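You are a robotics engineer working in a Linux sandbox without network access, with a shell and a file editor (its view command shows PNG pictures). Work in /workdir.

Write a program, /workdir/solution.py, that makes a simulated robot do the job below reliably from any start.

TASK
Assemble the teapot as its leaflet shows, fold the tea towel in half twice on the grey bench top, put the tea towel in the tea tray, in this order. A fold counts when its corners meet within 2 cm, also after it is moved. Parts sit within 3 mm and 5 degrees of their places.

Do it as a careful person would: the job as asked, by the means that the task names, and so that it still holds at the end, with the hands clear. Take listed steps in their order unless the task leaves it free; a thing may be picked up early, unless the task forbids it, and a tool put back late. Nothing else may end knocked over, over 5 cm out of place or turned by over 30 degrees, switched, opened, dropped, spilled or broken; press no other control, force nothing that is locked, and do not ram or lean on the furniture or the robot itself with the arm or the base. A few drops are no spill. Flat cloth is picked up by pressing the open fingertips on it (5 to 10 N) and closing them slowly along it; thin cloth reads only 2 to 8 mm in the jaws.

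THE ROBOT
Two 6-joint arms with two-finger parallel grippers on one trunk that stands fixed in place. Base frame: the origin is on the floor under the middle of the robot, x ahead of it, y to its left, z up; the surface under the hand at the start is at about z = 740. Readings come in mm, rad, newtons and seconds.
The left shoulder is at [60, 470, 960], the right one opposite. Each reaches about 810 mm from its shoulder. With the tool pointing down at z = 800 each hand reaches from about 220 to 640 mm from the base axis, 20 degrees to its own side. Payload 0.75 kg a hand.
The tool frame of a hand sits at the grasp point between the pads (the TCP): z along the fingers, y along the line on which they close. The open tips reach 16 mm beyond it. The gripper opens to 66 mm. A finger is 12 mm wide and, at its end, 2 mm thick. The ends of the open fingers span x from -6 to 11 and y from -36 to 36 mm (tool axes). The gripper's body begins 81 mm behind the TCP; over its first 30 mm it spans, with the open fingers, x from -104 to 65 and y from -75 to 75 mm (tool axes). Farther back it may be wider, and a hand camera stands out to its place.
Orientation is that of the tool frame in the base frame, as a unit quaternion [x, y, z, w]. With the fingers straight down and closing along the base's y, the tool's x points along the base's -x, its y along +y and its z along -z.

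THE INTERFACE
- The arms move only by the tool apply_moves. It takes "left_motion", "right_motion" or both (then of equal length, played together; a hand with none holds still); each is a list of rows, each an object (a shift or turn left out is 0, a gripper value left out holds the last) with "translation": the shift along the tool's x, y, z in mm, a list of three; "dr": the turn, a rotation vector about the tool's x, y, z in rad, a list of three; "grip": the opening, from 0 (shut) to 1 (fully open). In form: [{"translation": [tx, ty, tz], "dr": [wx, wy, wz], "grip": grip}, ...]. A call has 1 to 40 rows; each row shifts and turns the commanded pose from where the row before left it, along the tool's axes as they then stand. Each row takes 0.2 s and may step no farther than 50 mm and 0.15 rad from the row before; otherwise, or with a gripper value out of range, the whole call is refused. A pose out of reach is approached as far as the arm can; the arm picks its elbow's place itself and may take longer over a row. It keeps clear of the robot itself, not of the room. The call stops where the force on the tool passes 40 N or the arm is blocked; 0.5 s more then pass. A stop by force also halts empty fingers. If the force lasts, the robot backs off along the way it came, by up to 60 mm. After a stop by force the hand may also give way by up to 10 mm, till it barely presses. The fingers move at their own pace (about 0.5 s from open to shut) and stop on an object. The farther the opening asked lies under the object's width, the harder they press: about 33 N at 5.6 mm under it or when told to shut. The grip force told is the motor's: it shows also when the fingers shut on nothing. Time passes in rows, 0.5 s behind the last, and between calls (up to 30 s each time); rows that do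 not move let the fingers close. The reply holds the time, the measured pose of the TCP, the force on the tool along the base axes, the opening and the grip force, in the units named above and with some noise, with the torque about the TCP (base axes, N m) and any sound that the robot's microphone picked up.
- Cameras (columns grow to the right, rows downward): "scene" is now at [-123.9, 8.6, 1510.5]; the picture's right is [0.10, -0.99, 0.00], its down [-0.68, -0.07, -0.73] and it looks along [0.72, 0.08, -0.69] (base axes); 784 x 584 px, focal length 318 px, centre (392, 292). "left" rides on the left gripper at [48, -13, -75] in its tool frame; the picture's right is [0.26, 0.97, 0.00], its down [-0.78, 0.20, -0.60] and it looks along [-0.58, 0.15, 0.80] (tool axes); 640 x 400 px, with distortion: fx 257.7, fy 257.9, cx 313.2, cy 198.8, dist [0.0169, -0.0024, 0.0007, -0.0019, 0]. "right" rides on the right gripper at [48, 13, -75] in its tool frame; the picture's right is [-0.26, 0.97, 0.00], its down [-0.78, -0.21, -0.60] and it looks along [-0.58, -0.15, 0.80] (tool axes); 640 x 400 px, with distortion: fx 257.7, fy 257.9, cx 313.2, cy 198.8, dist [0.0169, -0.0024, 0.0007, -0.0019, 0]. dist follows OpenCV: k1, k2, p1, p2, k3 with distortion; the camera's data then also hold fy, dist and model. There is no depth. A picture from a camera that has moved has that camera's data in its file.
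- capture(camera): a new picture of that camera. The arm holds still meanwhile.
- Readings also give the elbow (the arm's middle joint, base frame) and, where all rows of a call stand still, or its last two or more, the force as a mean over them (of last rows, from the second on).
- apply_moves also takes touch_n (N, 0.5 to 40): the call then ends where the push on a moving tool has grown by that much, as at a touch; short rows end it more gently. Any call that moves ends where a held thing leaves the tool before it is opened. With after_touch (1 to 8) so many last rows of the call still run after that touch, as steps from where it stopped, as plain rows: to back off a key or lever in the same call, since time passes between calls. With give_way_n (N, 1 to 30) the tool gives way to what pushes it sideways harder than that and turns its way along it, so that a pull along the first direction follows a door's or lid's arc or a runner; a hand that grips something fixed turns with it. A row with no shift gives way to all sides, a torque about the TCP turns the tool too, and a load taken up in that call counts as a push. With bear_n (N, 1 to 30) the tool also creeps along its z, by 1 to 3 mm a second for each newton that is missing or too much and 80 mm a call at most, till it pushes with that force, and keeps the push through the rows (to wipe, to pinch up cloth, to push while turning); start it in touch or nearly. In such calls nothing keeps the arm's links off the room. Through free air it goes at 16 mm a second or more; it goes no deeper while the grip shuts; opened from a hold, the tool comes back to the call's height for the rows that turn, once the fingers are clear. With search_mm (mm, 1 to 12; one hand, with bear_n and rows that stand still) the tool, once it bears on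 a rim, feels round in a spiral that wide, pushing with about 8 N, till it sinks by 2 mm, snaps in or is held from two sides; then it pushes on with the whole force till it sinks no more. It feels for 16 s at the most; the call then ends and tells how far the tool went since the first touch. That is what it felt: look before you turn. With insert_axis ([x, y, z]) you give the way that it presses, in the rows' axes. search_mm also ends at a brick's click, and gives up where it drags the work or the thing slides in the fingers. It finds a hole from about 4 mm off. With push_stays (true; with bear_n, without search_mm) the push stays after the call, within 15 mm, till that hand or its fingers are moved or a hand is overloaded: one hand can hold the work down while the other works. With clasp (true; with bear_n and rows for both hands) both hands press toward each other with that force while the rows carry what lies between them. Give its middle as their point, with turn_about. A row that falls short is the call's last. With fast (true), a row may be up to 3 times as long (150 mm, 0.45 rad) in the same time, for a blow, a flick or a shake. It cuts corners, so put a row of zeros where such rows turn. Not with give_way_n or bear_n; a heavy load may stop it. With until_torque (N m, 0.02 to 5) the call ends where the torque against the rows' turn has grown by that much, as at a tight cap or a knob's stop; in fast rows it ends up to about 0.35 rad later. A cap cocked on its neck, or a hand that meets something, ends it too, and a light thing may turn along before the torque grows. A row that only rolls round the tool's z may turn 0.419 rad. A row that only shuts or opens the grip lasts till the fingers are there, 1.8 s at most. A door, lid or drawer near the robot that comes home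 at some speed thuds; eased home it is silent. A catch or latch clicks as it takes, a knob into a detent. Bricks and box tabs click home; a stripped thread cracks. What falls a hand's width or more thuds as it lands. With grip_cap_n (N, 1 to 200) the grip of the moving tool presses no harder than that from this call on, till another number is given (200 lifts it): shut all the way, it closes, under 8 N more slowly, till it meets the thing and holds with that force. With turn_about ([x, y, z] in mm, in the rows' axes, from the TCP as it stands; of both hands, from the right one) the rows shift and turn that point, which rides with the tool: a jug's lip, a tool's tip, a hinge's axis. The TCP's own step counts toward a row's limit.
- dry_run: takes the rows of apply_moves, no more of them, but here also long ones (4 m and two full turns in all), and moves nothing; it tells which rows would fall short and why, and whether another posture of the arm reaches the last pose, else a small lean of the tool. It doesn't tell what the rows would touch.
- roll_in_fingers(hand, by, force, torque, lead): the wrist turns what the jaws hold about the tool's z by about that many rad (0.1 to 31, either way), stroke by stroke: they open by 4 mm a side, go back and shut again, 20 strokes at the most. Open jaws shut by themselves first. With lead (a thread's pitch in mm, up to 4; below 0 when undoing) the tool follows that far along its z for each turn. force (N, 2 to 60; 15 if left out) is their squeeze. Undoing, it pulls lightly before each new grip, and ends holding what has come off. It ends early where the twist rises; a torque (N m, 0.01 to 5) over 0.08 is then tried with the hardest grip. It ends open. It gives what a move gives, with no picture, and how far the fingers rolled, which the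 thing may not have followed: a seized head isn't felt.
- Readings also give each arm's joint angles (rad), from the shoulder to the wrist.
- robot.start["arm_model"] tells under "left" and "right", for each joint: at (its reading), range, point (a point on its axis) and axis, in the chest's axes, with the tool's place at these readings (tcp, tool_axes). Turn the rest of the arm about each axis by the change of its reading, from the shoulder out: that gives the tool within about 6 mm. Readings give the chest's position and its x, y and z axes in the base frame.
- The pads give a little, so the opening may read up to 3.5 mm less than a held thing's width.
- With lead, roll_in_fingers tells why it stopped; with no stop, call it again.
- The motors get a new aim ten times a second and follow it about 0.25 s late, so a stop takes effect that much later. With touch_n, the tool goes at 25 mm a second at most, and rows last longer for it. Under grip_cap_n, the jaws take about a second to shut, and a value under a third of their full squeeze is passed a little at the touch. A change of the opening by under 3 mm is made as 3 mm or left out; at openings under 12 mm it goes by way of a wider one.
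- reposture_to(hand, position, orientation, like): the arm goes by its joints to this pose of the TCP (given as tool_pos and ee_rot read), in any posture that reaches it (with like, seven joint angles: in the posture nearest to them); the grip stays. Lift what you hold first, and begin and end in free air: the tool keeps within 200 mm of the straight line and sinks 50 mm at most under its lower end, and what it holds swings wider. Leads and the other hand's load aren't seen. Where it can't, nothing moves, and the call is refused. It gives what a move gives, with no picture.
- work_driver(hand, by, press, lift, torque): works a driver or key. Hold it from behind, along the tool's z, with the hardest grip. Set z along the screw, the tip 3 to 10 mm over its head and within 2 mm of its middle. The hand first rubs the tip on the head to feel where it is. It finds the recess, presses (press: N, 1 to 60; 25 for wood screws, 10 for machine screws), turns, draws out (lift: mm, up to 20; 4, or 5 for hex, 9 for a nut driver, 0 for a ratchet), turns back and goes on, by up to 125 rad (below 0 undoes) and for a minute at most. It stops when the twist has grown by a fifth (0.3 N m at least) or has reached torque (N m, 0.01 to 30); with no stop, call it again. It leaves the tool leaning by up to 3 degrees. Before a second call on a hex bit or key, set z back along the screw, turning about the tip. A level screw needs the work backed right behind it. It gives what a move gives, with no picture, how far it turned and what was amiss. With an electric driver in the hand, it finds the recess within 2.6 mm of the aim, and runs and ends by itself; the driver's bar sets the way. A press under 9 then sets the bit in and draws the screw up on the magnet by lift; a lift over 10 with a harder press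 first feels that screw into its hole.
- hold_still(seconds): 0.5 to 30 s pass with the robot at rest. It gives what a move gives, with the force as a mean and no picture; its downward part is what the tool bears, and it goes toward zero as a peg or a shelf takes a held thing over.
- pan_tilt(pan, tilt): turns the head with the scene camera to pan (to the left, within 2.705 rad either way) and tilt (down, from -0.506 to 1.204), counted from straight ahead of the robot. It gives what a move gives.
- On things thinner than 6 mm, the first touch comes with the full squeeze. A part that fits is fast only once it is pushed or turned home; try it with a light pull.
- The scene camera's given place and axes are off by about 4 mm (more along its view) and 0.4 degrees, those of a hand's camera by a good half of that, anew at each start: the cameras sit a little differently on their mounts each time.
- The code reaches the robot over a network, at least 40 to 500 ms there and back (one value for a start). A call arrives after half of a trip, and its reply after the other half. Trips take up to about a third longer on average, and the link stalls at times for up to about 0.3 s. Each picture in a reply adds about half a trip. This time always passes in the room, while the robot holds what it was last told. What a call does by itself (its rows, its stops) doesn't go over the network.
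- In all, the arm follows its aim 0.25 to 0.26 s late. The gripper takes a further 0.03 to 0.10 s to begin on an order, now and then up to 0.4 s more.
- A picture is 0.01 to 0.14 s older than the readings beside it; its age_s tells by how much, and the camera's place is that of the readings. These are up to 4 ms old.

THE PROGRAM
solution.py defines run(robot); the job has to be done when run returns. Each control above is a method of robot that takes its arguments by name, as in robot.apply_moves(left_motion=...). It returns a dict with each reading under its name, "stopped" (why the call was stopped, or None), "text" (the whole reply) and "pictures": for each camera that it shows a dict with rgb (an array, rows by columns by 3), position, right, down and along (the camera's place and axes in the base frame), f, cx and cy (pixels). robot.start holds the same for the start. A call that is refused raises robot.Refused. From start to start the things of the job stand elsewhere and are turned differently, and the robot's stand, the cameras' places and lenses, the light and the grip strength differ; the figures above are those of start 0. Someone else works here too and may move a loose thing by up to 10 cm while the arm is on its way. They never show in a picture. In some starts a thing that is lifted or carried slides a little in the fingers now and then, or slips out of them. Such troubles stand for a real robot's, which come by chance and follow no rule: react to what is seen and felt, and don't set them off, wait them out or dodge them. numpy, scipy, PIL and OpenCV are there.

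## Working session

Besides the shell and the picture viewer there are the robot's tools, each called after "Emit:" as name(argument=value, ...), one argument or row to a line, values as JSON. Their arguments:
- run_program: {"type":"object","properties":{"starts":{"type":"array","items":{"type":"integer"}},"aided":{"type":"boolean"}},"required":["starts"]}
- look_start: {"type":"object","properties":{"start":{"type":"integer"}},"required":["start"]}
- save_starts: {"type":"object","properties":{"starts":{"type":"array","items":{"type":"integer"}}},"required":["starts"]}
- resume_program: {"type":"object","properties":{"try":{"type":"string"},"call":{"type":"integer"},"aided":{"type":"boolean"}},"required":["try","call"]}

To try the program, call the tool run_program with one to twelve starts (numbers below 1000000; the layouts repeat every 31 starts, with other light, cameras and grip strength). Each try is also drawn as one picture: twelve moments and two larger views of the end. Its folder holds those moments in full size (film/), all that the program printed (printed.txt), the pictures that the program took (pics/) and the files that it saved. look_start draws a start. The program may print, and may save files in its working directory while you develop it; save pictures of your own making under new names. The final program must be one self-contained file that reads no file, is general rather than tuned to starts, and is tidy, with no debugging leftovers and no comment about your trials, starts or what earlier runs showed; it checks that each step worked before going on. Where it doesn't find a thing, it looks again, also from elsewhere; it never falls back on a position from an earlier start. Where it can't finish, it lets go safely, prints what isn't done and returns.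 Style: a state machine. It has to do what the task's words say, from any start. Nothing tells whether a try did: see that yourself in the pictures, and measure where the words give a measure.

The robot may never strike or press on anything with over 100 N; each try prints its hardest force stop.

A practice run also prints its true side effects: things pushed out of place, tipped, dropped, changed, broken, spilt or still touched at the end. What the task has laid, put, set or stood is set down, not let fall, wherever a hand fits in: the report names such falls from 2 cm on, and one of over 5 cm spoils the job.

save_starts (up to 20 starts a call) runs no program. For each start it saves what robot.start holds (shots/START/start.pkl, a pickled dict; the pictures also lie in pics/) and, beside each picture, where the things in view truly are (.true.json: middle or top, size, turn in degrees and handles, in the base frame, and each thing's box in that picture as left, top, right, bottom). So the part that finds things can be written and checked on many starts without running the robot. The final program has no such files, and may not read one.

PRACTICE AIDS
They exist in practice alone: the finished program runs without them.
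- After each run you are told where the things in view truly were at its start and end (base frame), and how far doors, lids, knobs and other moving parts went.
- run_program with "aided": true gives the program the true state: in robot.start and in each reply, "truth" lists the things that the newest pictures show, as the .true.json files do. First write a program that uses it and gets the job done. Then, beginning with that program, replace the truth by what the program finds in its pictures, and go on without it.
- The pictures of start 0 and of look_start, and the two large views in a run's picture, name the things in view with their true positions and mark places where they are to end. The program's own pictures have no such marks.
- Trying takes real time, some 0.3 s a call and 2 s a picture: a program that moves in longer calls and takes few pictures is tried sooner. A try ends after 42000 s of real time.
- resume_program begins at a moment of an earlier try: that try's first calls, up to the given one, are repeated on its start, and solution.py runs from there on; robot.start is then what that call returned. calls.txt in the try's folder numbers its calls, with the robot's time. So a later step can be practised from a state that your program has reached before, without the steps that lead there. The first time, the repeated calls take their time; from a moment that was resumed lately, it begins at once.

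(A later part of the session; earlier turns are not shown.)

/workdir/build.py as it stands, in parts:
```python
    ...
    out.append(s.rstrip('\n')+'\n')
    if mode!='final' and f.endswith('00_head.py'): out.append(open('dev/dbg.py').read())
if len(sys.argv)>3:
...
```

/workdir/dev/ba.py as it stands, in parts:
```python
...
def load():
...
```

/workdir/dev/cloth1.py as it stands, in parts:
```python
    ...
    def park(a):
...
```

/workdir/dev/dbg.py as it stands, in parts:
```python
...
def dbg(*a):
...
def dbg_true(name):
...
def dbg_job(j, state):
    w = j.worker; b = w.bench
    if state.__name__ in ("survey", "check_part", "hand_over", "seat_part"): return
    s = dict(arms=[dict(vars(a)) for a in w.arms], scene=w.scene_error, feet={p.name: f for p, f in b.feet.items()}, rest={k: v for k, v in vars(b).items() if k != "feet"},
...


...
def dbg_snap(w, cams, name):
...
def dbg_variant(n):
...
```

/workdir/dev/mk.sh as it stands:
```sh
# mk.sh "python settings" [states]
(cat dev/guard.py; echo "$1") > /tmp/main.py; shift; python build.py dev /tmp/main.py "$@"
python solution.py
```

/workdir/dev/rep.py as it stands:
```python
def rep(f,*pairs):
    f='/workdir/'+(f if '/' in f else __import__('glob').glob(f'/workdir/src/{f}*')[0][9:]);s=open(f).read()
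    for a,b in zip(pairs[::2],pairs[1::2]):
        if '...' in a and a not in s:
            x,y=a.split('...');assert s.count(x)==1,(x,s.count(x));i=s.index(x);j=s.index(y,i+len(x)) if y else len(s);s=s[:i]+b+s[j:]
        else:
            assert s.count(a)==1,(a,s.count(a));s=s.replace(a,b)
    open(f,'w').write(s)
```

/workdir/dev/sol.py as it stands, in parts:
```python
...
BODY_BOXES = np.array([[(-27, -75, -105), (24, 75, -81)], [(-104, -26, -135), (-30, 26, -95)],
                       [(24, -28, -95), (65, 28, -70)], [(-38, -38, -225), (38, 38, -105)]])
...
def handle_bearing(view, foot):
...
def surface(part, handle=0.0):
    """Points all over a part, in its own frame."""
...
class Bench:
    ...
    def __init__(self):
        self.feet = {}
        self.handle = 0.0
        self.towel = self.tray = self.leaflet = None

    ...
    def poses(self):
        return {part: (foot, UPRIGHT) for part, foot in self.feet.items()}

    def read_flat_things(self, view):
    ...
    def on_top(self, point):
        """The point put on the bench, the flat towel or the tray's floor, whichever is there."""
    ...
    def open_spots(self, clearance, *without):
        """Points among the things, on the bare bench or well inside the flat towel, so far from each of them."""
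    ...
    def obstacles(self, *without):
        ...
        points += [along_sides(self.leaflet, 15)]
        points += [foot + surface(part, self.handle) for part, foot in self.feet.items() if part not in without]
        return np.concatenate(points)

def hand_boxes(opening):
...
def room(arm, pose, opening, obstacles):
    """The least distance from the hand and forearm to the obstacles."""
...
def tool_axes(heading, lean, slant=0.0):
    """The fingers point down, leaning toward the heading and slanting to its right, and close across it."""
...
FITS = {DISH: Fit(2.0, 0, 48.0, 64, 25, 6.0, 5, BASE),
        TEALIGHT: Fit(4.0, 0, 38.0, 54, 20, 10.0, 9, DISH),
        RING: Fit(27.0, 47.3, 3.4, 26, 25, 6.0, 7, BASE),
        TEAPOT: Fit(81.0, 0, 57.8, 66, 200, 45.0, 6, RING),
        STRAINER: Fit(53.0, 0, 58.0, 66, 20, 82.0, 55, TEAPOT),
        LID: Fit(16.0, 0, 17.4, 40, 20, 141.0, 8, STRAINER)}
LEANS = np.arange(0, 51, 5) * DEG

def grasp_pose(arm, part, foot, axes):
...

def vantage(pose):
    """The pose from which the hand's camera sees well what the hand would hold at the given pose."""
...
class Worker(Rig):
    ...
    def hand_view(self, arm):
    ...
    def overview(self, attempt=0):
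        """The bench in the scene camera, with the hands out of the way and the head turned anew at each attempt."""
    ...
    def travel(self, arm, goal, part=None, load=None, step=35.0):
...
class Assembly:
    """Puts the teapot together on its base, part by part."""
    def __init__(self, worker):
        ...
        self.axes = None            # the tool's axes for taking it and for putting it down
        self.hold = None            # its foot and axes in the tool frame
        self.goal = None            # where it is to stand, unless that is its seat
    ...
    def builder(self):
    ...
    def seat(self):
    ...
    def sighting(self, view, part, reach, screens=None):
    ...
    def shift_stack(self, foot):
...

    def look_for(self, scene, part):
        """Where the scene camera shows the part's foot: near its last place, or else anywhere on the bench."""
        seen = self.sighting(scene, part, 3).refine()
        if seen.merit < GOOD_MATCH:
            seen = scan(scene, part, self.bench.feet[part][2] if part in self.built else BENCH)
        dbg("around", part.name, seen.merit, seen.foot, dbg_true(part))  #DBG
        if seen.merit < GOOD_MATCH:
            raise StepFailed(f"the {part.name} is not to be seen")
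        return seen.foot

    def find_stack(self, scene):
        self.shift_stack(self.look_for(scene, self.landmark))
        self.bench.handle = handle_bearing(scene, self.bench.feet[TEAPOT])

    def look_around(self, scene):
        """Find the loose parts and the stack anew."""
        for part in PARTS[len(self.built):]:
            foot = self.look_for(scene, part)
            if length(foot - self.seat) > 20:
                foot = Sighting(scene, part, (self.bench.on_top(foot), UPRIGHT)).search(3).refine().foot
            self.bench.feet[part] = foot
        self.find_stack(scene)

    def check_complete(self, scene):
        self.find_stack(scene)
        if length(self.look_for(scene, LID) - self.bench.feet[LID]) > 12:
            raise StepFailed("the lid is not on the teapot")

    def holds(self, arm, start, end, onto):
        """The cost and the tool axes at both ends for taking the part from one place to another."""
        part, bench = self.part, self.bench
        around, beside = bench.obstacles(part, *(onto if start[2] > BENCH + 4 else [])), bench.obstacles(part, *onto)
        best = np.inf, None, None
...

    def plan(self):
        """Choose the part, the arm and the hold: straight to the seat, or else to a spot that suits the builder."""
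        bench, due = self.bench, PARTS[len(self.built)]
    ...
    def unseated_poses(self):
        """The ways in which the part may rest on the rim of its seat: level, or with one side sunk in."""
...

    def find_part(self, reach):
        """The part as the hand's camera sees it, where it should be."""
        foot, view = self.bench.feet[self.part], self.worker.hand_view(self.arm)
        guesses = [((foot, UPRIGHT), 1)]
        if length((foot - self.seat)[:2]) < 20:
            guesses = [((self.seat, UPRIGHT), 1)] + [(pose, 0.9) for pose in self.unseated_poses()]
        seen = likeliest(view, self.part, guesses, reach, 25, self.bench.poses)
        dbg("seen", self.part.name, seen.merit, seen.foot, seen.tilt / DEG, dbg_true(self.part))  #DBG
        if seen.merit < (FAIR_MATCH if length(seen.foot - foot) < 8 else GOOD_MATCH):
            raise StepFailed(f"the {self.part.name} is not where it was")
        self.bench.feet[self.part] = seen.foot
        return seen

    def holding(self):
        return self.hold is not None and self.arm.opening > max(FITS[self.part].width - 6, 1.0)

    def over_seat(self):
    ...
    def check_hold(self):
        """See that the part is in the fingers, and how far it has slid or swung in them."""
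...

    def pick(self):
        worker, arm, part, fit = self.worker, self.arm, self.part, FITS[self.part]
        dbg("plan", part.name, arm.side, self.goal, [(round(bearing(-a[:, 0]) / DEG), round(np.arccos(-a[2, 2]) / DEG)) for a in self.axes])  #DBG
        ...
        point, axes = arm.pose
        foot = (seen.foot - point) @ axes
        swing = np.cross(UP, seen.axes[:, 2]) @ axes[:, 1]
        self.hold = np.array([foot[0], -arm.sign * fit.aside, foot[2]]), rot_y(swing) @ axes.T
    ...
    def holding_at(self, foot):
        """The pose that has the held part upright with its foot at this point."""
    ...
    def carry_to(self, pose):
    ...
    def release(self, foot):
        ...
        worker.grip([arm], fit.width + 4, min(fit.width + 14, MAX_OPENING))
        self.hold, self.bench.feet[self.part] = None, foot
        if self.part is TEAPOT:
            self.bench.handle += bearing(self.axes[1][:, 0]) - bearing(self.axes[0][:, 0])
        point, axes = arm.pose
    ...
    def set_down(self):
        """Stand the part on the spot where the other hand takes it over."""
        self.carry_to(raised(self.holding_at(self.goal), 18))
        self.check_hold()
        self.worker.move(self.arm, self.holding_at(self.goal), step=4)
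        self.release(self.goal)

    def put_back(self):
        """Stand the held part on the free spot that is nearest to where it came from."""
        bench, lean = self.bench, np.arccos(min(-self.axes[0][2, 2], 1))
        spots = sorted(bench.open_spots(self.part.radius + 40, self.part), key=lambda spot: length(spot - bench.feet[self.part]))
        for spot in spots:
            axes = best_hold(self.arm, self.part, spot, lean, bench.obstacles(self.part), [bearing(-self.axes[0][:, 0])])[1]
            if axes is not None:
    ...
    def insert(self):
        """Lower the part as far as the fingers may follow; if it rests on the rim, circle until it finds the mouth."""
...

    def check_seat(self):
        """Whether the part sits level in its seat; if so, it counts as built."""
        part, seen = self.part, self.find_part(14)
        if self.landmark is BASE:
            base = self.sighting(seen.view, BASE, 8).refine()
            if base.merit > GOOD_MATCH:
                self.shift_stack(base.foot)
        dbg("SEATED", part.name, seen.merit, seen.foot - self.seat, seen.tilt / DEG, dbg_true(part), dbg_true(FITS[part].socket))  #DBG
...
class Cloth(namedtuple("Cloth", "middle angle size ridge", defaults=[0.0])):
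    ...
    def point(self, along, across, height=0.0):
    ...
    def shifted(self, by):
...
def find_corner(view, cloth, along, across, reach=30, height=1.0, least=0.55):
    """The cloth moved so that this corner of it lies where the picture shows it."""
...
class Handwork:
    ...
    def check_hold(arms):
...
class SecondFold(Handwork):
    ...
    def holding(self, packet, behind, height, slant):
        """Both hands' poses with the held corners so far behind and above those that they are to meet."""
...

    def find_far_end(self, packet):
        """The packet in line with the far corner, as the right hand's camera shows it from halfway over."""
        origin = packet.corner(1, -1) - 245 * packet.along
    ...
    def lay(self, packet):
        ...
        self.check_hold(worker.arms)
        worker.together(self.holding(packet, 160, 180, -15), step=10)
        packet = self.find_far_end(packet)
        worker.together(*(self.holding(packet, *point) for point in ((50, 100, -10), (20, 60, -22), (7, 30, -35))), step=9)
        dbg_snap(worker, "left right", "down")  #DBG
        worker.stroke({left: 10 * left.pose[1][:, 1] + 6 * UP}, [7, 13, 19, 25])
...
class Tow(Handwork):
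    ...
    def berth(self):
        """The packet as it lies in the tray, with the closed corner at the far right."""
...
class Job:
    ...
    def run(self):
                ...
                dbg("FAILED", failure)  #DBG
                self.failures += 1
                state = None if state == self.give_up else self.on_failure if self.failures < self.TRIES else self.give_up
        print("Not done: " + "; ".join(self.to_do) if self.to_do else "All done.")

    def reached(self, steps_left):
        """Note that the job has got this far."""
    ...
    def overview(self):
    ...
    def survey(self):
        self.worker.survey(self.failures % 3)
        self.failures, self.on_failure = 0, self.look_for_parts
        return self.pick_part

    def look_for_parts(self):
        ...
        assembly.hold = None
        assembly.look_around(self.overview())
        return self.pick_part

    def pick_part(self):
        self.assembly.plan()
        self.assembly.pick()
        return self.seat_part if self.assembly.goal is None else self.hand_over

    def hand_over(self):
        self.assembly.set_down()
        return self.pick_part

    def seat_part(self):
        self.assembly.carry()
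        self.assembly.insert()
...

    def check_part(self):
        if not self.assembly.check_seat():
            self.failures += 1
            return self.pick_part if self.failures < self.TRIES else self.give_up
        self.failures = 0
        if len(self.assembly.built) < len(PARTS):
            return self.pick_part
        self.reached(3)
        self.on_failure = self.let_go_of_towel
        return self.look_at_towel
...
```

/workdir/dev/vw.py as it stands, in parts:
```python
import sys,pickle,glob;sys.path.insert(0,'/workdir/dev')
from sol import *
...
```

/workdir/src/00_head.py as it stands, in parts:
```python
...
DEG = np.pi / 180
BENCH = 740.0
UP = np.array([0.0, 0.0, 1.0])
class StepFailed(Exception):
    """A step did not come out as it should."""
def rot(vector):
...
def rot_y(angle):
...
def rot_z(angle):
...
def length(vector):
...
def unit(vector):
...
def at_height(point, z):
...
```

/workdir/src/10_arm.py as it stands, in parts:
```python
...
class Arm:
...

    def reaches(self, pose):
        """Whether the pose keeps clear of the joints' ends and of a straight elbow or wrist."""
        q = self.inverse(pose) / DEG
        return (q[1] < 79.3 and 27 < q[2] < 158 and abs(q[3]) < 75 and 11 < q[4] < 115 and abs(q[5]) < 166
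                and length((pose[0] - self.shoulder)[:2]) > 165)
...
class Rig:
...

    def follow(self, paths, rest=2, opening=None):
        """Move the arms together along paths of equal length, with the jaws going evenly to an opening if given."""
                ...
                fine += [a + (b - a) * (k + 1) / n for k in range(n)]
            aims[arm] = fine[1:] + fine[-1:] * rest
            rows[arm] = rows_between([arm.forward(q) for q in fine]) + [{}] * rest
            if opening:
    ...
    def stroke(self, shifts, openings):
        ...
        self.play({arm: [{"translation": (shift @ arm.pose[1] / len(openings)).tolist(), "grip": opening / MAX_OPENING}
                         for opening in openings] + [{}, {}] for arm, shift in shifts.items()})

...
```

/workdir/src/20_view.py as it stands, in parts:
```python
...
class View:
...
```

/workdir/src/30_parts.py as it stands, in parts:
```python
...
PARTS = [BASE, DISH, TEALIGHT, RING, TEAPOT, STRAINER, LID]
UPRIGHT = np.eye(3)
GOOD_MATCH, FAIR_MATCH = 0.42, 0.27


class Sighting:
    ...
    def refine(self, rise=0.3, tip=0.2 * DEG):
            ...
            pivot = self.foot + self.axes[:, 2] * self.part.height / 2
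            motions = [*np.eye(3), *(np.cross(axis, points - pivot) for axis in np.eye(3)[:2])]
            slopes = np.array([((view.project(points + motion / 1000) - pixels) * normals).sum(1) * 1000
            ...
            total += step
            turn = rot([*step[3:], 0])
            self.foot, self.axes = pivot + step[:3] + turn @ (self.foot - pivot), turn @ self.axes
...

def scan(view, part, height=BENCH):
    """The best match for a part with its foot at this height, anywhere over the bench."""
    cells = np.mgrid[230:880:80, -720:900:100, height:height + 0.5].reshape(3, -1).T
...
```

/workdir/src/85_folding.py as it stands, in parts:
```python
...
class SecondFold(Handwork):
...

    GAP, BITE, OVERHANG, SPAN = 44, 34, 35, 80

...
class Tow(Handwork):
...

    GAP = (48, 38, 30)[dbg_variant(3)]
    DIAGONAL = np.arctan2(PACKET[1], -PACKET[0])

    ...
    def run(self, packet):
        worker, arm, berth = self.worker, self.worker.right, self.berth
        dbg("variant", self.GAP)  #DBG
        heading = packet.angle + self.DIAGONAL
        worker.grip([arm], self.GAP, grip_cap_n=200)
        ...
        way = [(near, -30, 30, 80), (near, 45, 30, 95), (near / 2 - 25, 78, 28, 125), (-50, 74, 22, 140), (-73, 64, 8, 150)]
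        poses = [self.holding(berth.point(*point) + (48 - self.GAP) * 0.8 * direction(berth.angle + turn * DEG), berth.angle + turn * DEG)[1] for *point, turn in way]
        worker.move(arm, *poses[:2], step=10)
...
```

```bash
cd /workdir && cp -r src dev/src_059 && cat src/20_view.py | sed -n 1,130p; python - <<'E'
import pickle,numpy as np
s=pickle.load(open('/workdir/shots/0/start.pkl','rb'))
m=s['arm_model']['right']
print(m.keys() if isinstance(m,dict) else type(m))
for j in m['joints']: print(np.degrees(j['range']).round(1),np.round(j['axis'],2))
E
```

```text
# ---------------------------------------------------------------- pictures

# A finger's edges as the hand camera sees them, and its hull; y counts outward from its pad.
FINGER_EDGES = np.array([[[7.3, 0.0, 15.6], [1.3, -0.1, 15.5]],
                         [[-1.8, 0.2, 12.5], [-22.26, 5.91, -43.5]],
                         [[9.44, 2.83, 13.5], [15.83, 16.83, -18.5]]])
FINGER_HULLS = [np.array([[9.3, 0, 15.6], [-0.7, 0, 15.6], [9.3, 2.5, 15.6], [-28, 7, -58], [19, 24, -35],
                          [5, 34, -62]]),
                np.array([[19, 8, -31], [21, 23, -33], [17, 34, -35], [8, 44, -46], [-25, 60, -66], [-25, 20, -66]])]


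def on_fingers(points, opening):
    """Points of one finger, placed on both in the tool frame."""
    return [(points + [0, opening / 2, 0]) * [1, sign, 1] for sign in (1, -1)]


class View:
    """A picture with the pose of its camera; a hand's picture follows that arm's calibration."""

    def __init__(self, picture, arm=None, joints=None):
        self.rgb = picture["rgb"]
        self.focal = np.array([picture["f"], picture.get("fy", picture["f"])])
        self.centre = np.array([picture["cx"], picture["cy"]])
        self.distortion = np.array(picture.get("dist", np.zeros(5)), float)
        self.arm = arm
        hidden = np.pad(np.zeros(np.subtract(self.rgb.shape[:2], 2), np.uint8), 1, constant_values=1)
        if arm:
            self.joints = arm.joints if joints is None else joints
            self.follow_arm()
            for hull in FINGER_HULLS:
                for points in on_fingers(hull, arm.opening):
                    pixels = self.lens((points - arm.mount[0]) @ arm.mount[1]).astype(np.int32)
                    cv2.fillConvexPoly(hidden, cv2.convexHull(pixels), 1)
        else:
            axes = np.column_stack([picture[key] for key in ("right", "down", "along")])
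            self.given = np.array(picture["position"], float), rot(rotvec(axes))
            self.correct(np.zeros(6))
        self.clear = cv2.dilate(hidden, np.ones((9, 9))) == 0
        self.smooth = cv2.GaussianBlur(self.rgb.astype(np.float32) + 25, (0, 0), 0.7)
        self.tone = np.log(self.smooth)
        slope = cv2.Sobel(self.tone, -1, 1, 0) + 1j * cv2.Sobel(self.tone, -1, 0, 1)
        # The direction across the edges at each pixel, as a complex number with its angle doubled.
        self.grain = (slope ** 2).sum(2) / ((abs(slope) ** 2).sum(2) + 0.05)
        # Lightness, red over green and green over blue, each against the bare bench.
        self.colour = (self.tone - self.bench_tone()) @ np.float32([[1 / 3, 1, 0], [1 / 3, -1, 1], [1 / 3, 0, -1]])

    def follow_arm(self):
        point, axes = self.tool = self.arm.forward(self.joints + self.arm.offset)
        self.eye, self.axes = point + axes @ self.arm.mount[0], axes @ self.arm.mount[1]

    def correct(self, error):
        """Shift and turn the scene camera from its given pose, along its own axes."""
        point, axes = self.given
        self.error, self.eye, self.axes = error, point + axes @ error[:3], axes @ rot(error[3:])

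    def lens(self, points):
        """Pixels of points given in the camera's frame."""
        k1, k2, p1, p2, _ = self.distortion
        x, y = np.moveaxis(points[..., :2] / np.maximum(points[..., 2:], 1), -1, 0)
        r2 = np.minimum(x * x + y * y, 4)
        gain = 1 + k1 * r2 + k2 * r2 * r2 + np.clip(2 * p1 * y + 2 * p2 * x, -0.1, 0.1)
        return np.stack([x * gain + p2 * r2, y * gain + p1 * r2], -1) * self.focal + self.centre

    def project(self, points):
        return self.lens((points - self.eye) @ self.axes)

    def cast(self, pixel, z):
        """The point at height z that a pixel shows."""
        ideal = cv2.undistortPoints(((pixel - self.centre) / self.focal).reshape(1, 1, 2), np.eye(3), self.distortion)
        ray = self.axes @ np.append(ideal, 1)
        return self.eye + ray * (z - self.eye[2]) / min(ray[2], -0.05)

    def sample(self, image, pixels):
        x, y = np.moveaxis(np.rint(pixels).astype(int), -1, 0)
        return image[np.clip(y, 0, image.shape[0] - 1), np.clip(x, 0, image.shape[1] - 1)]

    def shows(self, points):
        return self.sample(self.clear, self.project(points))

    def bench_tone(self):
        pixels = self.project(np.mgrid[260:880:10, -480:560:10, BENCH:BENCH + 1].reshape(3, -1).T)
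        tones = self.sample(self.tone, pixels[self.sample(self.clear, pixels)])
        grey = tones[abs(tones[:, 0] - tones[:, 1] - 0.05) < 0.2]
        return np.median(grey if len(grey) > 20 else self.tone[self.clear], axis=0)

    def nearest_edges(self, pixels, normals, reach):
        """How far along each normal the likeliest edge lies, and its weight from 0 to 1."""
        steps = np.arange(-reach - 1, reach + 1.01, 0.5)
        shades = 0
        for side in (-1, 0, 1):
            spots = (pixels + side * normals[:, ::-1] * [1, -1])[:, None] + normals[:, None] * steps[:, None]
            shades += cv2.remap(self.smooth, spots.astype(np.float32), None, cv2.INTER_CUBIC,
                                borderMode=cv2.BORDER_REPLICATE)
        slope = length((shades[:, 2:] - shades[:, :-2]) / shades.mean(1, keepdims=True))
        before, peak, after, steps = slope[:, :-2], slope[:, 1:-1], slope[:, 2:], steps[2:-2]
        merit = np.sqrt(peak) * ((peak >= before) & (peak > after)) * np.exp(-(steps / reach) ** 2)
        best = np.arange(len(pixels)), merit.argmax(1)
        fine = 0.25 * (after - before)[best] / ((2 * peak - before - after)[best] + 1e-9)
        return steps[best[1]] + np.clip(fine, -0.5, 0.5), np.minimum(peak[best] / 0.1, 1) * (merit[best] > 0)


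def normals_of(pixels, ahead):
    return unit((ahead - pixels)[:, ::-1] * [1, -1])


def calibrate_mount(arm, pictures):
    """Find where the camera sits on the hand from the fingers, which stay put in all its pictures."""
    view = View({**pictures[0], "rgb": np.mean([picture["rgb"] for picture in pictures], axis=0)}, arm)
    start, end = np.concatenate(on_fingers(FINGER_EDGES, arm.opening)).transpose(1, 0, 2)
    shares = np.linspace(0, 1, 14)[:, None, None]
    points, ahead = [(start + (end - start) * t).reshape(-1, 3) for t in (shares, shares + 0.01)]
    place, axes = arm.mount

    def mount(change):
        return place + 2 * change[:3], rot(0.25 * DEG * change[3:]) @ axes

    def project(spots, change):
        return view.lens((spots - mount(change)[0]) @ mount(change)[1])

    change = np.zeros(6)
    for reach in (22, 10, 4, 2):
        pixels = project(points, change)
        normals = normals_of(pixels, project(ahead, change))
        gaps, weights = view.nearest_edges(pixels, normals, reach)
        weights *= ((pixels > 3) & (pixels < np.array(view.rgb.shape[1::-1]) - 4)).all(1)
        change = least_squares(
            lambda c: np.append((((project(points, c) - pixels) * normals).sum(1) - gaps) * weights, 0.3 * c),
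            change, loss="soft_l1", f_scale=0.15 * reach).x
    dbg("mount", arm.side, change, np.median(abs(gaps)))  #DBG
    arm.mount = mount(change)
dict_keys(['at', 'range', 'point', 'axis', 'slides', 'tcp', 'tool_axes'])Traceback (most recent call last):
  File "<stdin>", line 5, in <module>
KeyError: 'joints'
```

```bash
cd /workdir && python - <<'E'
import pickle,numpy as np
s=pickle.load(open('/workdir/shots/0/start.pkl','rb'))
m=s['arm_model']['right']
for k in('at','range'):print(np.degrees(m[k]).round(1).tolist())
print(np.round(m['point']).tolist())
E
cat > /tmp/e.py <<'E'
import sys;sys.path.insert(0,'/workdir/dev')
from rep import rep
rep('85',
'GAP, BITE, OVERHANG, SPAN = 44, 34, 35, 80','GAP, BITE, OVERHANG, SPAN = 44, 30, 36, 80',
'    GAP = (48, 38, 30)[dbg_variant(3)]\n','',
'        dbg("variant", self.GAP)  #DBG\n','',
' + (48 - self.GAP) * 0.8 * direction(berth.angle + turn * DEG)','',
'''    def find_far_end(self, packet):
...    def lay''','''    def aim_at_far_end(self, packet):
        """The packet in line with the far corner, as the right hand's camera shows it on the way over.

        The nearer that corner has been drawn, the more cloth is in the jaws, and the sooner they have to stop.
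        """
        origin = packet.corner(1, -1) - 254 * packet.along
        for behind, height, aside in ((155, 172, 0), (110, 135, 15), (110, 135, 35)):
            guess = packet.shifted(-aside * packet.across)
            self.worker.together(self.holding(guess, behind, height, -2), step=10)
            dbg_snap(self.worker, "right", "near")  #DBG
            with suppress(StepFailed):
                view = self.worker.hand_view(self.worker.right)
                corner = find_corner(view, guess, 1, -1, 45, least=0.7).corner(1, -1)
                packet = packet._replace(angle=bearing(corner - origin))
                more = np.clip(length(corner - origin) - 254, -8, 8)
                dbg("more", more)  #DBG
                return packet.shifted(corner - packet.corner(1, -1) + more * packet.along)
        return packet

''',
'''        worker.together(self.holding(packet, 160, 180, -15), step=10)
        packet = self.find_far_end(packet)
        worker.together(*(self.holding(packet, *point) for point in ((50, 100, -10), (20, 60, -22), (7, 30, -35))), step=9)
''','''        packet = self.aim_at_far_end(packet)
        way = (98, 130, -5), (54, 94, -10), (21, 57, -22), (7, 30, -35)
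        worker.together(*(self.holding(packet, *point) for point in way), step=9)
''')
rep('10',
'''    def reaches(self, pose):
        """Whether the pose keeps clear of the joints' ends and of a straight elbow or wrist."""
''','''    def reaches(self, pose, bend=27):
        """Whether the pose keeps clear of the joints' ends and a straight wrist, with the elbow bent so many degrees."""
''','27 < q[2] < 158','bend < q[2] < 158',
'def follow(self, paths, rest=2, opening=None):','def follow(self, paths, opening=None):',
'fine[-1:] * rest','fine[-1:] * 2','[{}] * rest','[{}, {}]')
rep('30',
'for axis in np.eye(3)[:2])]','for axis in self.axes.T[:2])]',
'turn = rot([*step[3:], 0])','turn = rot(self.axes[:, :2] @ step[3:])',
'''def scan(view, part, height=BENCH):
...''','''def scan(view, part, height=BENCH, axes=UPRIGHT):
    """The best match for a part with its foot at this height, anywhere over the bench."""
    cells = np.mgrid[230:880:80, -720:900:100, height:height + 0.5].reshape(3, -1).T
    reaches = (60 * view.focal[0] / np.maximum((cells - view.eye) @ view.axes[:, 2], 300)).astype(int)
    found = [Sighting(view, part, (cell, axes)).search(reach)
             for cell, reach, shown in zip(cells, reaches, view.shows(cells)) if shown]
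    found.sort(key=lambda sighting: -sighting.merit)
    return max((sighting.search(2).refine() for sighting in found[:4]), key=lambda sighting: sighting.merit)


def fallen_poses(middle, count):
    """The strainer lying on its side over a point, in so many directions."""
    turns = [rot_z(2 * np.pi * k / count) @ rot_y(FALLEN) for k in range(count)]
    return [(middle + 27 * UP - STRAINER.height / 2 * axes[:, 2], axes) for axes in turns]
''',
'''UPRIGHT = np.eye(3)
''','''UPRIGHT = np.eye(3)
FALLEN = 85.3 * DEG     # the strainer's tilt when it lies on its side
''')
rep('50',
'''        self.feet = {}
''','''        self.feet = {}
        self.fallen = {}    # the axes of a part that lies on its side
''',
'''        return {part: (foot, UPRIGHT) for part, foot in self.feet.items()}
''','''        return {part: (foot, self.fallen.get(part, UPRIGHT)) for part, foot in self.feet.items()}

    def note(self, seen):
        self.feet[seen.part] = seen.foot
        self.fallen.pop(seen.part, None)
        if seen.tilt > FALLEN / 2:
            self.fallen[seen.part] = seen.axes
''',
'''        points += [foot + surface(part, self.handle) for part, foot in self.feet.items() if part not in without]
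''','''        points += [foot + surface(part, self.handle) @ axes.T
                   for part, (foot, axes) in self.poses.items() if part not in without]
''')
rep('60',
'LEANS = np.arange(0, 51, 5) * DEG','LEANS = np.array([*range(0, 51, 5), 53, 56, 59, 62]) * DEG',
'''def best_hold(...''','''def hold_cost(arm, part, pose, obstacles):
    """How awkward it is to hold a part in this pose; infinite if it will not do."""
    poses = pose, vantage(pose), raised(pose, FITS[part].depth + 20)
    lowest = pose[0][2] + (BODY_BOXES * pose[1][2]).min(1).sum(1).min()
    if lowest < BENCH + 5 or not all(arm.reaches(each, bend=12) for each in poses):
        return np.inf
    gap = min(room(arm, each, FITS[part].gap, obstacles) for each in poses[:2])
    return 3 * max(20 - gap, 0) + 60 * (not all(map(arm.reaches, poses))) if gap > 4 else np.inf


def best_hold(arm, part, foot, lean, obstacles, headings=None, favourite=None):
    """The cost of the handiest hold on an upright part at a place, and its tool axes."""
    straight = bearing(foot - arm.shoulder) if favourite is None else favourite
    best = np.inf, None
    for heading in straight + np.arange(-135, 136, 15) * DEG if headings is None else headings:
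        pose = grasp_pose(arm, part, foot, tool_axes(heading, lean))
        cost = (abs(lean) + 0.2 * abs(wrap(heading - straight))) / DEG + hold_cost(arm, part, pose, obstacles)
        if cost < best[0]:
            best = cost, pose[1]
    return best
''',
'''def vantage(pose):''','''def fallen_grasp_pose(pose, axes):
    """The jaws round the collar of the strainer that lies in this pose."""
    return tips_at(pose[0] + 61 * pose[1][:, 2] + 9 * axes[:, 2], axes)


def vantage(pose):''')
rep('75',
'''    def look_for(self, scene, part):
...    def holds(''','''    def look_for(self, scene, part):
        """The part as the scene camera shows it: near its last place, or else anywhere on the bench."""
        seen = self.sighting(scene, part, 3).refine()
        if seen.merit < GOOD_MATCH:
            poses = [self.bench.poses[part] if part in self.built else (BENCH * UP, UPRIGHT)]
            if part is STRAINER:
                poses += fallen_poses(BENCH * UP, 16)
            seen = max((scan(scene, part, foot[2], axes) for foot, axes in poses), key=lambda seen: seen.merit)
        dbg("around", part.name, seen.merit, seen.foot, seen.tilt / DEG, bearing(seen.axes[:, 2]) / DEG, dbg_true(part))  #DBG
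        if seen.merit < GOOD_MATCH:
            raise StepFailed(f"the {part.name} is not to be seen")
        return seen

    def find_stack(self, scene):
        self.shift_stack(self.look_for(scene, self.landmark).foot)
        self.bench.handle = handle_bearing(scene, self.bench.feet[TEAPOT])

    def look_around(self, scene):
        """Find the loose parts and the stack anew."""
        for part in PARTS[len(self.built):]:
            seen = self.look_for(scene, part)
            if length(seen.foot - self.seat) > 20 and seen.tilt < FALLEN / 2:
                seen = Sighting(scene, part, (self.bench.on_top(seen.foot), UPRIGHT)).search(3).refine()
            self.bench.note(seen)
        self.find_stack(scene)

    def check_complete(self, scene):
        self.find_stack(scene)
        if length(self.look_for(scene, LID).foot - self.bench.feet[LID]) > 12:
            raise StepFailed("the lid is not on the teapot")

''',
'''    def plan(self):
...    def unseated_poses''','''    def handy_spots(self):
        """Free spots for the part, those that suit the builder first."""
        spots = [spot for spot in self.bench.open_spots(80, self.part)
                 if abs(spot[1]) < 250 and length(spot - self.bench.feet[BASE]) > 230]
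        return sorted(spots, key=lambda spot: abs(length((spot - self.builder.shoulder)[:2]) - 520) + 0.1 * spot[0])

    def plan(self):
        """Choose the part, the arm and the hold: straight to the seat, or else to a spot that suits the builder."""
        due = PARTS[len(self.built)]
        self.part = next(filter(self.hemmed_in, (STRAINER, LID)), due) if due is TEAPOT else due
        if self.part in self.bench.fallen:
            return self.plan_righting()
        self.arm, self.goal, foot, cost = self.builder, None, self.bench.feet[self.part], np.inf
        if self.part is due:
            cost, *self.axes = self.holds(self.arm, foot, self.seat, self.built)
            if cost < 100 or length(foot - self.seat) < 20 and cost < np.inf:
                return
        giver = min(self.worker.arms, key=lambda arm: length(arm.shoulder - foot))
        for spot in self.handy_spots():
            first, *axes = self.holds(giver, foot, spot, [])
            if first < cost and self.holds(self.builder, spot, self.seat, self.built)[0] < min(cost, 120):
                self.arm, self.goal, self.axes = giver, spot, axes
                return
        if cost == np.inf:
            raise StepFailed(f"no hand can take the {self.part.name} to its place")

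    def plan_righting(self):
        """Choose a slanting hold on the fallen strainer from which a turn of the wrist stands it up."""
        pose, obstacles, options = self.bench.poses[STRAINER], self.bench.obstacles(STRAINER), []
        for arm, way, lean in product(self.worker.arms, (1, -1), LEANS[3:]):
            pick = tool_axes(bearing(-way * pose[1][:, 2]), way * lean)
            cost = hold_cost(arm, STRAINER, fallen_grasp_pose(pose, pick), obstacles) + abs(lean - FALLEN / 2) / DEG
            if cost < np.inf:
                options.append((cost, arm, pick, way * (lean - FALLEN)))
        for (_, arm, pick, lean), spot in product(sorted(options, key=lambda option: option[0]), self.handy_spots()):
            place = best_hold(arm, STRAINER, spot, lean, obstacles)[1]
            if place is not None:
                self.arm, self.goal, self.axes = arm, spot, [pick, place]
                return
        raise StepFailed("no hand can stand the strainer up")

''',
'''    def find_part(self, reach):
...    def holding(self)''','''    def find_part(self, reach):
        """The part as the hand's camera sees it, where it should be."""
        (foot, axes), view = self.bench.poses[self.part], self.worker.hand_view(self.arm)
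        guesses = [((foot, UPRIGHT), 1)]
        if self.part in self.bench.fallen:
            guesses = [(pose, 1) for pose in fallen_poses(self.bench.on_top(foot + self.part.height / 2 * axes[:, 2]), 60)]
        elif length((foot - self.seat)[:2]) < 20:
            guesses = [((self.seat, UPRIGHT), 1)] + [(pose, 0.9) for pose in self.unseated_poses()]
        seen = likeliest(view, self.part, guesses, reach, 25, self.bench.poses)
        dbg("seen", self.part.name, seen.merit, seen.foot, seen.tilt / DEG, bearing(seen.axes[:, 2]) / DEG, dbg_true(self.part))  #DBG
        if seen.merit < (FAIR_MATCH if length(seen.foot - foot) < 8 else GOOD_MATCH):
            raise StepFailed(f"the {self.part.name} is not where it was")
        self.bench.note(seen)
        self.seen = seen

''',
'''    def pick(self):
...        worker.grip([arm], fit.gap)''','''    def approach(self):
        """Look at the part from close by; returns whether it lies the way that the hold was planned for."""
        worker, arm, part = self.worker, self.arm, self.part
        dbg("plan", part.name, arm.side, self.goal, [(round(bearing(-a[:, 0]) / DEG), round(np.arcsin(-a[2, 0]) / DEG)) for a in self.axes])  #DBG
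        worker.park(*(other for other in worker.arms if other is not arm))
        worker.grip([arm], MAX_OPENING, grip_cap_n=FITS[part].squeeze)
        pose = self.bench.poses[part]
        worker.travel(arm, vantage(self.grasp(pose)))
        self.find_part(30)
        return part not in self.bench.fallen or length(self.seen.axes[:, 2] - pose[1][:, 2]) < 8 * DEG

    def grasp(self, pose):
        """The hand's pose on the part in this pose. The fingertips stay above the rim of the seat."""
        fit, (foot, axes) = FITS[self.part], pose
        if self.part in self.bench.fallen:
            return fallen_grasp_pose(pose, self.axes[0])
        if length((foot - self.seat)[:2]) < 20:
            foot = at_height(foot, max(foot[2], self.seat[2] + fit.depth + 1.5 - fit.tips))
        return grasp_pose(self.arm, self.part, foot + fit.tips * (axes[:, 2] - UP), self.axes[0])

    def pick(self):
        worker, arm, seen, fit = self.worker, self.arm, self.seen, FITS[self.part]
        grasp = self.grasp((seen.foot, seen.axes))
''',
'swing = np.cross(UP, seen.axes[:, 2]) @ axes[:, 1]','swing = np.arctan2(np.cross(UP, seen.axes[:, 2]) @ axes[:, 1], seen.axes[2, 2])',
'''        self.hold = None            #''','''        self.seen = None            # the last sighting of it from close by
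        self.hold = None            #''',
'''        self.hold, self.bench.feet[self.part] = None, foot
''','''        self.hold, self.bench.feet[self.part] = None, foot
        self.bench.fallen.pop(self.part, None)
''',
'''        """Stand the part on the spot where the other hand takes it over."""
        self.carry_to(raised(self.holding_at(self.goal), 18))
        self.check_hold()
        self.worker.move(self.arm, self.holding_at(self.goal), step=4)
''','''        """Stand the part on the spot from which it is to be taken anew."""
        self.carry_to(raised(self.holding_at(self.goal), 18))
        self.check_hold()
        with suppress(StepFailed):      # A stop this low means that the part already rests on something.
            self.worker.move(self.arm, self.holding_at(self.goal), step=4)
''',
'''        bench, lean = self.bench, np.arccos(min(-self.axes[0][2, 2], 1))
''','''        bench, lean = self.bench, np.arcsin(-self.axes[1][2, 0])
        headings = [bearing(-self.axes[0][:, 0])] if self.part is TEAPOT else None
''',
'bench.obstacles(self.part), [bearing(-self.axes[0][:, 0])])[1]','bench.obstacles(self.part), headings)[1]',
'''    def check_seat(self):
        """Whether the part sits level in its seat; if so, it counts as built."""
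        part, seen = self.part, self.find_part(14)
        if self.landmark is BASE:
''','''    def check_seat(self):
        """Whether the part was seen to sit level in its seat; if so, it counts as built."""
        part, seen = self.part, self.seen
        if length(seen.foot - self.seat) > 20:
            return False
        if self.landmark is BASE:
''')
rep('90',
'''        self.failures, self.on_failure = 0, self.look_for_parts
        return self.pick_part''','''        self.failures, self.on_failure = 0, self.look_for_parts
        return self.go_to_part''',
'''        assembly.look_around(self.overview())
...    def hand_over''','''        assembly.look_around(self.overview())
        return self.go_to_part

    def go_to_part(self):
        self.assembly.plan()
        if not self.assembly.approach():
            return self.again(self.go_to_part)
        return self.next_part if self.assembly.check_seat() else self.pick_part

    def pick_part(self):
        self.assembly.pick()
        return self.seat_part if self.assembly.goal is None else self.hand_over

''',
'''        self.assembly.set_down()
        return self.pick_part''','''        self.assembly.set_down()
        return self.go_to_part''',
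'''    def check_part(self):
...        self.reached(3)''','''    def check_part(self):
        self.assembly.find_part(14)
        return self.next_part if self.assembly.check_seat() else self.again(self.go_to_part)

    def next_part(self):
        self.failures = 0
        if len(self.assembly.built) < len(PARTS):
            return self.go_to_part
''',
'''                self.failures += 1
                state = None if state == self.give_up else self.on_failure if self.failures < self.TRIES else self.give_up
''','''                state = None if state == self.give_up else self.again(self.on_failure)
''',
'''    def reached(self, steps_left):''','''    def again(self, state):
        """The state for another try, as long as tries are left."""
        self.failures += 1
        return state if self.failures < self.TRIES else self.give_up

    def reached(self, steps_left):''')
rep('dev/dbg.py','("survey", "check_part", "hand_over", "seat_part")','("survey", "check_part", "hand_over", "seat_part", "pick_part", "next_part")')
E
python /tmp/e.py && python build.py lib && cat > dev/plan_f.py <<'E'
from benches import *
import time
rng=np.random.default_rng(0);B=load()
def mk(s):
    b=B[s];d=lay(s);b.fallen={};b.feet={p:at_height(d[p.name.split()[-1]]['centre'],740) for p in PARTS};b.handle=np.pi
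    class W: pass
    w=W();w.left,w.right=w.arms=Arm('left'),Arm('right');w.bench=b;return b,Assembly(w)
def built(b,A,n):
    for p in PARTS[1:n]: b.feet[p]=b.feet[BASE]+FITS[p].seat*UP
    A.built=PARTS[:n]
def show(A): return A.arm.side,A.goal,[(round(bearing(-a[:,0])/DEG),round(np.arcsin(-a[2,0])/DEG)) for a in A.axes]
b,A=mk(6);built(b,A,6);b.feet[LID]=np.array([778,-169,740.])
try: A.plan();print(show(A))
except StepFailed as e: print(e)
a=Arm('left');far=np.array([[0,0,0.]])
for p in PARTS[1:]: print(p.name,max(r for r in range(600,830,2) if any(best_hold(a,p,np.array([60+r,470,740.]),l,far,[0,.26,-.26])[1] is not None for l in LEANS)))
ok=0
for i in range(40):
    b,A=mk(i%31);built(b,A,5)
    while 1:
        m=b.feet[BASE]+at_height(rng.normal(size=2)*110,0)
        if cKDTree(b.obstacles(STRAINER)[:,:2]).query(m[:2])[0]>40 and length(m-b.feet[BASE])>95 and m[0]>240: break
    f,ax=fallen_poses(m,36)[rng.integers(36)];b.feet[STRAINER]=f;b.fallen[STRAINER]=ax;t=time.time()
    try: A.plan();ok+=1
    except StepFailed as e: print(i,m[:2].round(),(m-b.feet[BASE])[:2].round(),round(bearing(ax[:,2])/DEG),e,round(time.time()-t,1))
print(ok)
E
python dev/plan_f.py; python dev/plan_a.py | cut -c1-110 | head -31 | grep -c "^[0-9]* [^N]*$"
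```

```text
[-25.6, 2.9, 0.0, 99.5, -0.0, 79.4, -25.5]
[[-175.0, 175.0], [-104.0, 70.0], [0.0, 0.0], [2.0, 178.0], [-175.0, 175.0], [-105.0, 126.0], [-175.0, 175.0]]
[[60.0, -470.0, -48.0], [60.0, -470.0, 0.0], [60.0, -470.0, 0.0], [127.0, -502.0, 297.0], [304.0, -587.0, 254.0], [392.0, -629.0, 232.0], [389.0, -628.0, 128.0]]
no hand can take the lid to its place
candle dish 726
tealight 728
warmer ring 754
teapot 764
strainer 754
lid 736
0 [662. 543.] [143. 104.] -140 no hand can stand the strainer up 0.1
1 [301. 415.] [-139.  -69.] -170 no hand can stand the strainer up 0.0
3 [332. 181.] [-137.  -81.] 10 no hand can stand the strainer up 0.1
6 [325. 279.] [-101.  -50.] -20 no hand can stand the strainer up 0.0
12 [350. 392.] [-142.   43.] -60 no hand can stand the strainer up 0.1
13 [612. 225.] [  77. -130.] 160 no hand can stand the strainer up 0.0
17 [686. 463.] [ 75. 110.] -140 no hand can stand the strainer up 0.1
19 [426. 345.] [-73. 103.] -10 no hand can stand the strainer up 0.0
22 [668. 186.] [142. -83.] -120 no hand can stand the strainer up 0.0
27 [467. 141.] [ -18. -118.] -30 no hand can stand the strainer up 0.0
29 [562.  39.] [  68. -248.] 10 no hand can stand the strainer up 0.0
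31 [612. 567.] [ 93. 128.] 20 no hand can stand the strainer up 0.0
32 [527. 577.] [87. 93.] -90 no hand can stand the strainer up 0.1
36 [546. 419.] [ 39. 145.] -70 no hand can stand the strainer up 0.0
38 [611.  75.] [ 127. -260.] 0 no hand can stand the strainer up 0.0
39 [343. 444.] [-88. 119.] -60 no hand can stand the strainer up 0.1
24
31
```

```bash
cd /workdir && cat > /tmp/e.py <<'E'
import sys;sys.path.insert(0,'/workdir/dev')
from rep import rep
rep('10',
'''    def reaches(self, pose, bend=27):
        """Whether the pose keeps clear of the joints' ends and a straight wrist, with the elbow bent so many degrees."""
''','''    def reaches(self, pose, margin=2.0):
        """Whether the pose keeps clear of the joints' ends and of a straight elbow or wrist."""
''','q[1] < 79.3 and bend < q[2] < 158 and abs(q[3]) < 75 and 11 < q[4] < 115 and abs(q[5]) < 166\n                and length','q[1] < 81.3 - margin and 27 < q[2] < 158 and abs(q[3]) < 87 - 6 * margin and 5 + 3 * margin < q[4] < 125 - 5 * margin\n                and abs(q[5]) < 166 and length')
rep('60','arm.reaches(each, bend=12)','arm.reaches(each, margin=0.5)')
rep('75',
'''        for arm, way, lean in product(self.worker.arms, (1, -1), LEANS[3:]):
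...        for (_, arm''','''        for arm, way, lean in product(self.worker.arms, (1, -1), LEANS):
            pick = tool_axes(bearing(-way * pose[1][:, 2]), way * lean)
            cost = hold_cost(arm, STRAINER, fallen_grasp_pose(pose, pick), obstacles) + abs(lean - FALLEN / 2) / DEG
            if cost < np.inf:
                options.append((cost, arm, pick, way * max(lean - FALLEN, min(-45 * DEG, lean - 60 * DEG))))
''',
'''        """The pose that has the held part upright with its foot at this point."""
        axes = self.axes[1]
        axes = rot(np.cross(axes @ self.hold[1][:, 2], UP)) @ axes
''','''        """The pose that has the held part upright with its foot at this point."""
        axes = self.axes[1]
        tilt = np.cross(axes @ self.hold[1][:, 2], UP)
        if self.part in self.bench.fallen:      # Set on its edge, it rocks upright by itself.
            foot = foot + self.part.section[1, 0] * length(tilt) * UP
        else:
            axes = rot(tilt) @ axes
''')
E
python /tmp/e.py && python build.py lib && python dev/plan_f.py
```

```text
no hand can take the lid to its place
candle dish 738
tealight 740
warmer ring 762
teapot 768
strainer 760
lid 744
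3 [332. 181.] [-137.  -81.] 10 no hand can stand the strainer up 0.1
6 [325. 279.] [-101.  -50.] -20 no hand can stand the strainer up 0.1
12 [350. 392.] [-142.   43.] -60 no hand can stand the strainer up 0.1
17 [686. 463.] [ 75. 110.] -140 no hand can stand the strainer up 0.1
19 [426. 345.] [-73. 103.] -10 no hand can stand the strainer up 0.0
22 [668. 186.] [142. -83.] -120 no hand can stand the strainer up 0.0
29 [562.  39.] [  68. -248.] 10 no hand can stand the strainer up 0.0
31 [612. 567.] [ 93. 128.] 20 no hand can stand the strainer up 0.0
32 [527. 577.] [87. 93.] -90 no hand can stand the strainer up 0.1
38 [611.  75.] [ 127. -260.] 0 no hand can stand the strainer up 0.0
30
```

```bash
cd /workdir && cat > /tmp/e.py <<'E'
import sys;sys.path.insert(0,'/workdir/dev')
from rep import rep
rep('75',
'''    def plan_righting(self):
...    def unseated_poses''','''    def plan_righting(self):
        """Choose a hold on the fallen strainer that leans toward its foot, so that a turn of the wrist stands it up.

        Where there is none, the strainer is first laid down on a better spot.
        """
        pose, obstacles, holds = self.bench.poses[STRAINER], self.bench.obstacles(STRAINER), []
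        for arm, way, lean in product(self.worker.arms, (1, -1), np.arange(-45, 61, 5) * DEG):
            pick = tool_axes(bearing(-way * pose[1][:, 2]), way * lean)
            cost = hold_cost(arm, STRAINER, collar_grasp(pose, pick), obstacles) + abs(lean - FALLEN / 2) / DEG
            if cost < np.inf:
                holds.append((cost + 100 * (lean < 0), arm, pick, way, lean))
        holds.sort(key=lambda hold: hold[0])
        for (_, arm, pick, way, lean), spot in product(holds, self.handy_spots()[:25]):
            turn = np.clip(lean + 45 * DEG, 60 * DEG, FALLEN) if lean >= 0 else 0
            for aside in (0, 30, -30, 60, -60, 90, -90) if turn or way > 0 else (135, -135, 105, -105, 75, -75):
                place = tool_axes(bearing(spot - arm.shoulder) + aside * DEG, way * (lean - turn))
                if hold_cost(arm, STRAINER, collar_grasp(on_edge(spot, place @ pick.T @ pose[1]), place), obstacles) < 20:
                    self.arm, self.goal, self.axes = arm, spot, [pick, place]
                    return
        raise StepFailed("no hand can stand the strainer up")

''',
'return fallen_grasp_pose(pose, self.axes[0])','return collar_grasp(pose, self.axes[0])',
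'''        """The pose that has the held part upright with its foot at this point."""
...        return foot - axes''','''        """The pose that has the held part upright on this point; the fallen strainer rocks upright by itself."""
        axes = self.axes[1]
        if self.part in self.bench.fallen:
            foot = on_edge(foot, axes @ self.hold[1])[0]
        else:
            axes = rot(np.cross(axes @ self.hold[1][:, 2], UP)) @ axes
''',
'''        self.hold, self.bench.feet[self.part] = None, foot
        self.bench.fallen.pop(self.part, None)
''','''        self.bench.note(self.part, foot, arm.pose[1] @ self.hold[1])
        self.hold = None
''',
'''            self.bench.note(seen)
        self.find_stack''','''            self.bench.note(part, seen.foot, seen.axes)
        self.find_stack''',
'self.bench.note(seen)','self.bench.note(self.part, seen.foot, seen.axes)')
rep('50','''    def note(self, seen):
...    def read_flat''','''    def note(self, part, foot, axes):
        self.feet[part] = foot
        self.fallen.pop(part, None)
        if axes[2, 2] < np.cos(FALLEN / 2):
            self.fallen[part] = axes

''')
rep('60','''def fallen_grasp_pose(...def vantage''','''def collar_grasp(pose, axes):
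    """The hand's pose with its jaws round the collar of the strainer, whichever way that lies."""
    return tips_at(pose[0] + 61 * pose[1][:, 2] + 9 * axes[:, 2], axes)


def on_edge(spot, axes):
    """The pose of the tilted strainer with the edge of its foot on a spot."""
    return spot + STRAINER.section[1, 0] * length(axes[:2, 2]) * UP, axes


''')
E
python /tmp/e.py && python build.py lib && python dev/plan_f.py | tail -n +8; cat > dev/tip.py <<'E'
_carry=Assembly.carry;_done=[]
def carry(A):
    if A.part is not STRAINER or _done: return _carry(A)
    _done.append(1);b=A.bench;rng=np.random.default_rng(dbg_variant(1000));ob=b.obstacles(STRAINER)
    for i in range(3000):
        m=b.feet[BASE]+at_height(rng.normal(size=2)*130,0)
        if cKDTree(ob[:,:2]).query(m[:2])[0]<85 or length(m-b.feet[BASE])<120 or m[0]<380 or m[1]>b.feet[BASE][1]+100: continue
        ax=tool_axes(rng.uniform(-2.5,2.5),np.arcsin(-A.axes[0][2,0])+rng.choice([-48,48])*DEG)
        pose=collar_grasp(on_edge(m+8*UP,ax@A.hold[1]),ax)
        if hold_cost(A.arm,STRAINER,pose,ob)<1:
            A.carry_to(raised(pose,20));A.worker.move(A.arm,pose,step=8);A.worker.grip([A.arm],66,66,66,66);A.worker.shift(A.arm,50*UP)
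            raise StepFailed('TIPPED for the test')
    return _carry(A)
Assembly.carry=carry
E
sed -i "s/tilt {t.get('tilt')}\"/tilt {t.get('tilt')} yaw {t.get('yaw')}\"/" dev/dbg.py; sh dev/mk.sh "$(cat dev/tip.py)"
```

```text
6 [325. 279.] [-101.  -50.] -20 no hand can stand the strainer up 0.1
17 [686. 463.] [ 75. 110.] -140 no hand can stand the strainer up 0.1
22 [668. 186.] [142. -83.] -120 no hand can stand the strainer up 0.0
29 [562.  39.] [  68. -248.] 10 no hand can stand the strainer up 0.0
36
```

```bash
cd /workdir && cat > /tmp/e.py <<'E'
import sys;sys.path.insert(0,'/workdir/dev')
from rep import rep
rep('75',
'''        for arm, way, lean in product(self.worker.arms, (1, -1), np.arange(-45, 61, 5) * DEG):
...        holds.sort''','''        for arm, way, lean, roll in product(self.worker.arms, (1, -1), np.arange(-45, 61, 5) * DEG,
                                            np.arange(-40, 41, 20) * DEG):
            pick = rot(roll * pose[1][:, 2]) @ tool_axes(bearing(-way * pose[1][:, 2]), way * lean)
            cost = hold_cost(arm, STRAINER, collar_grasp(pose, pick), obstacles) + 100 * (lean < 0)
            if cost < np.inf:
                holds.append((cost + (abs(lean - FALLEN / 2) + abs(roll)) / DEG, arm, pick, way, lean))
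''',
'''        foot = (seen.foot - point) @ axes
...        worker.shift(arm, (14''','''        foot, axis = (seen.foot - point) @ axes, seen.axes[:, 2] @ axes
        squared = rot(np.cross(axis, unit(axis * [1, 0, 1])))   # The jaws centre the part and square it up.
        self.hold = np.array([foot[0], -arm.sign * fit.aside, foot[2]]), squared @ axes.T @ seen.axes
''')
rep('60','''    lowest = pose[0][2] + (BODY_BOXES * pose[1][2]).min(1).sum(1).min()
    if lowest < BENCH + 5 or not''','''    body, fingers = (pose[0][2] - BENCH + (boxes * pose[1][2]).min(1).sum(1).min()
                     for boxes in (BODY_BOXES, hand_boxes(FITS[part].gap)))
    if body < 5 or fingers < -2 or not''')
E
python /tmp/e.py && python build.py lib && python dev/plan_f.py; python dev/plan_a.py | cut -c1-110 | head -31 | grep -c "^[0-9]* [^N]*$"; sh dev/mk.sh "$(cat dev/tip.py)"
```

```text
no hand can take the lid to its place
candle dish 738
tealight 740
warmer ring 762
teapot 768
strainer 760
lid 744
6 [325. 279.] [-101.  -50.] -20 no hand can stand the strainer up 0.2
22 [668. 186.] [142. -83.] -120 no hand can stand the strainer up 0.1
38
31
```

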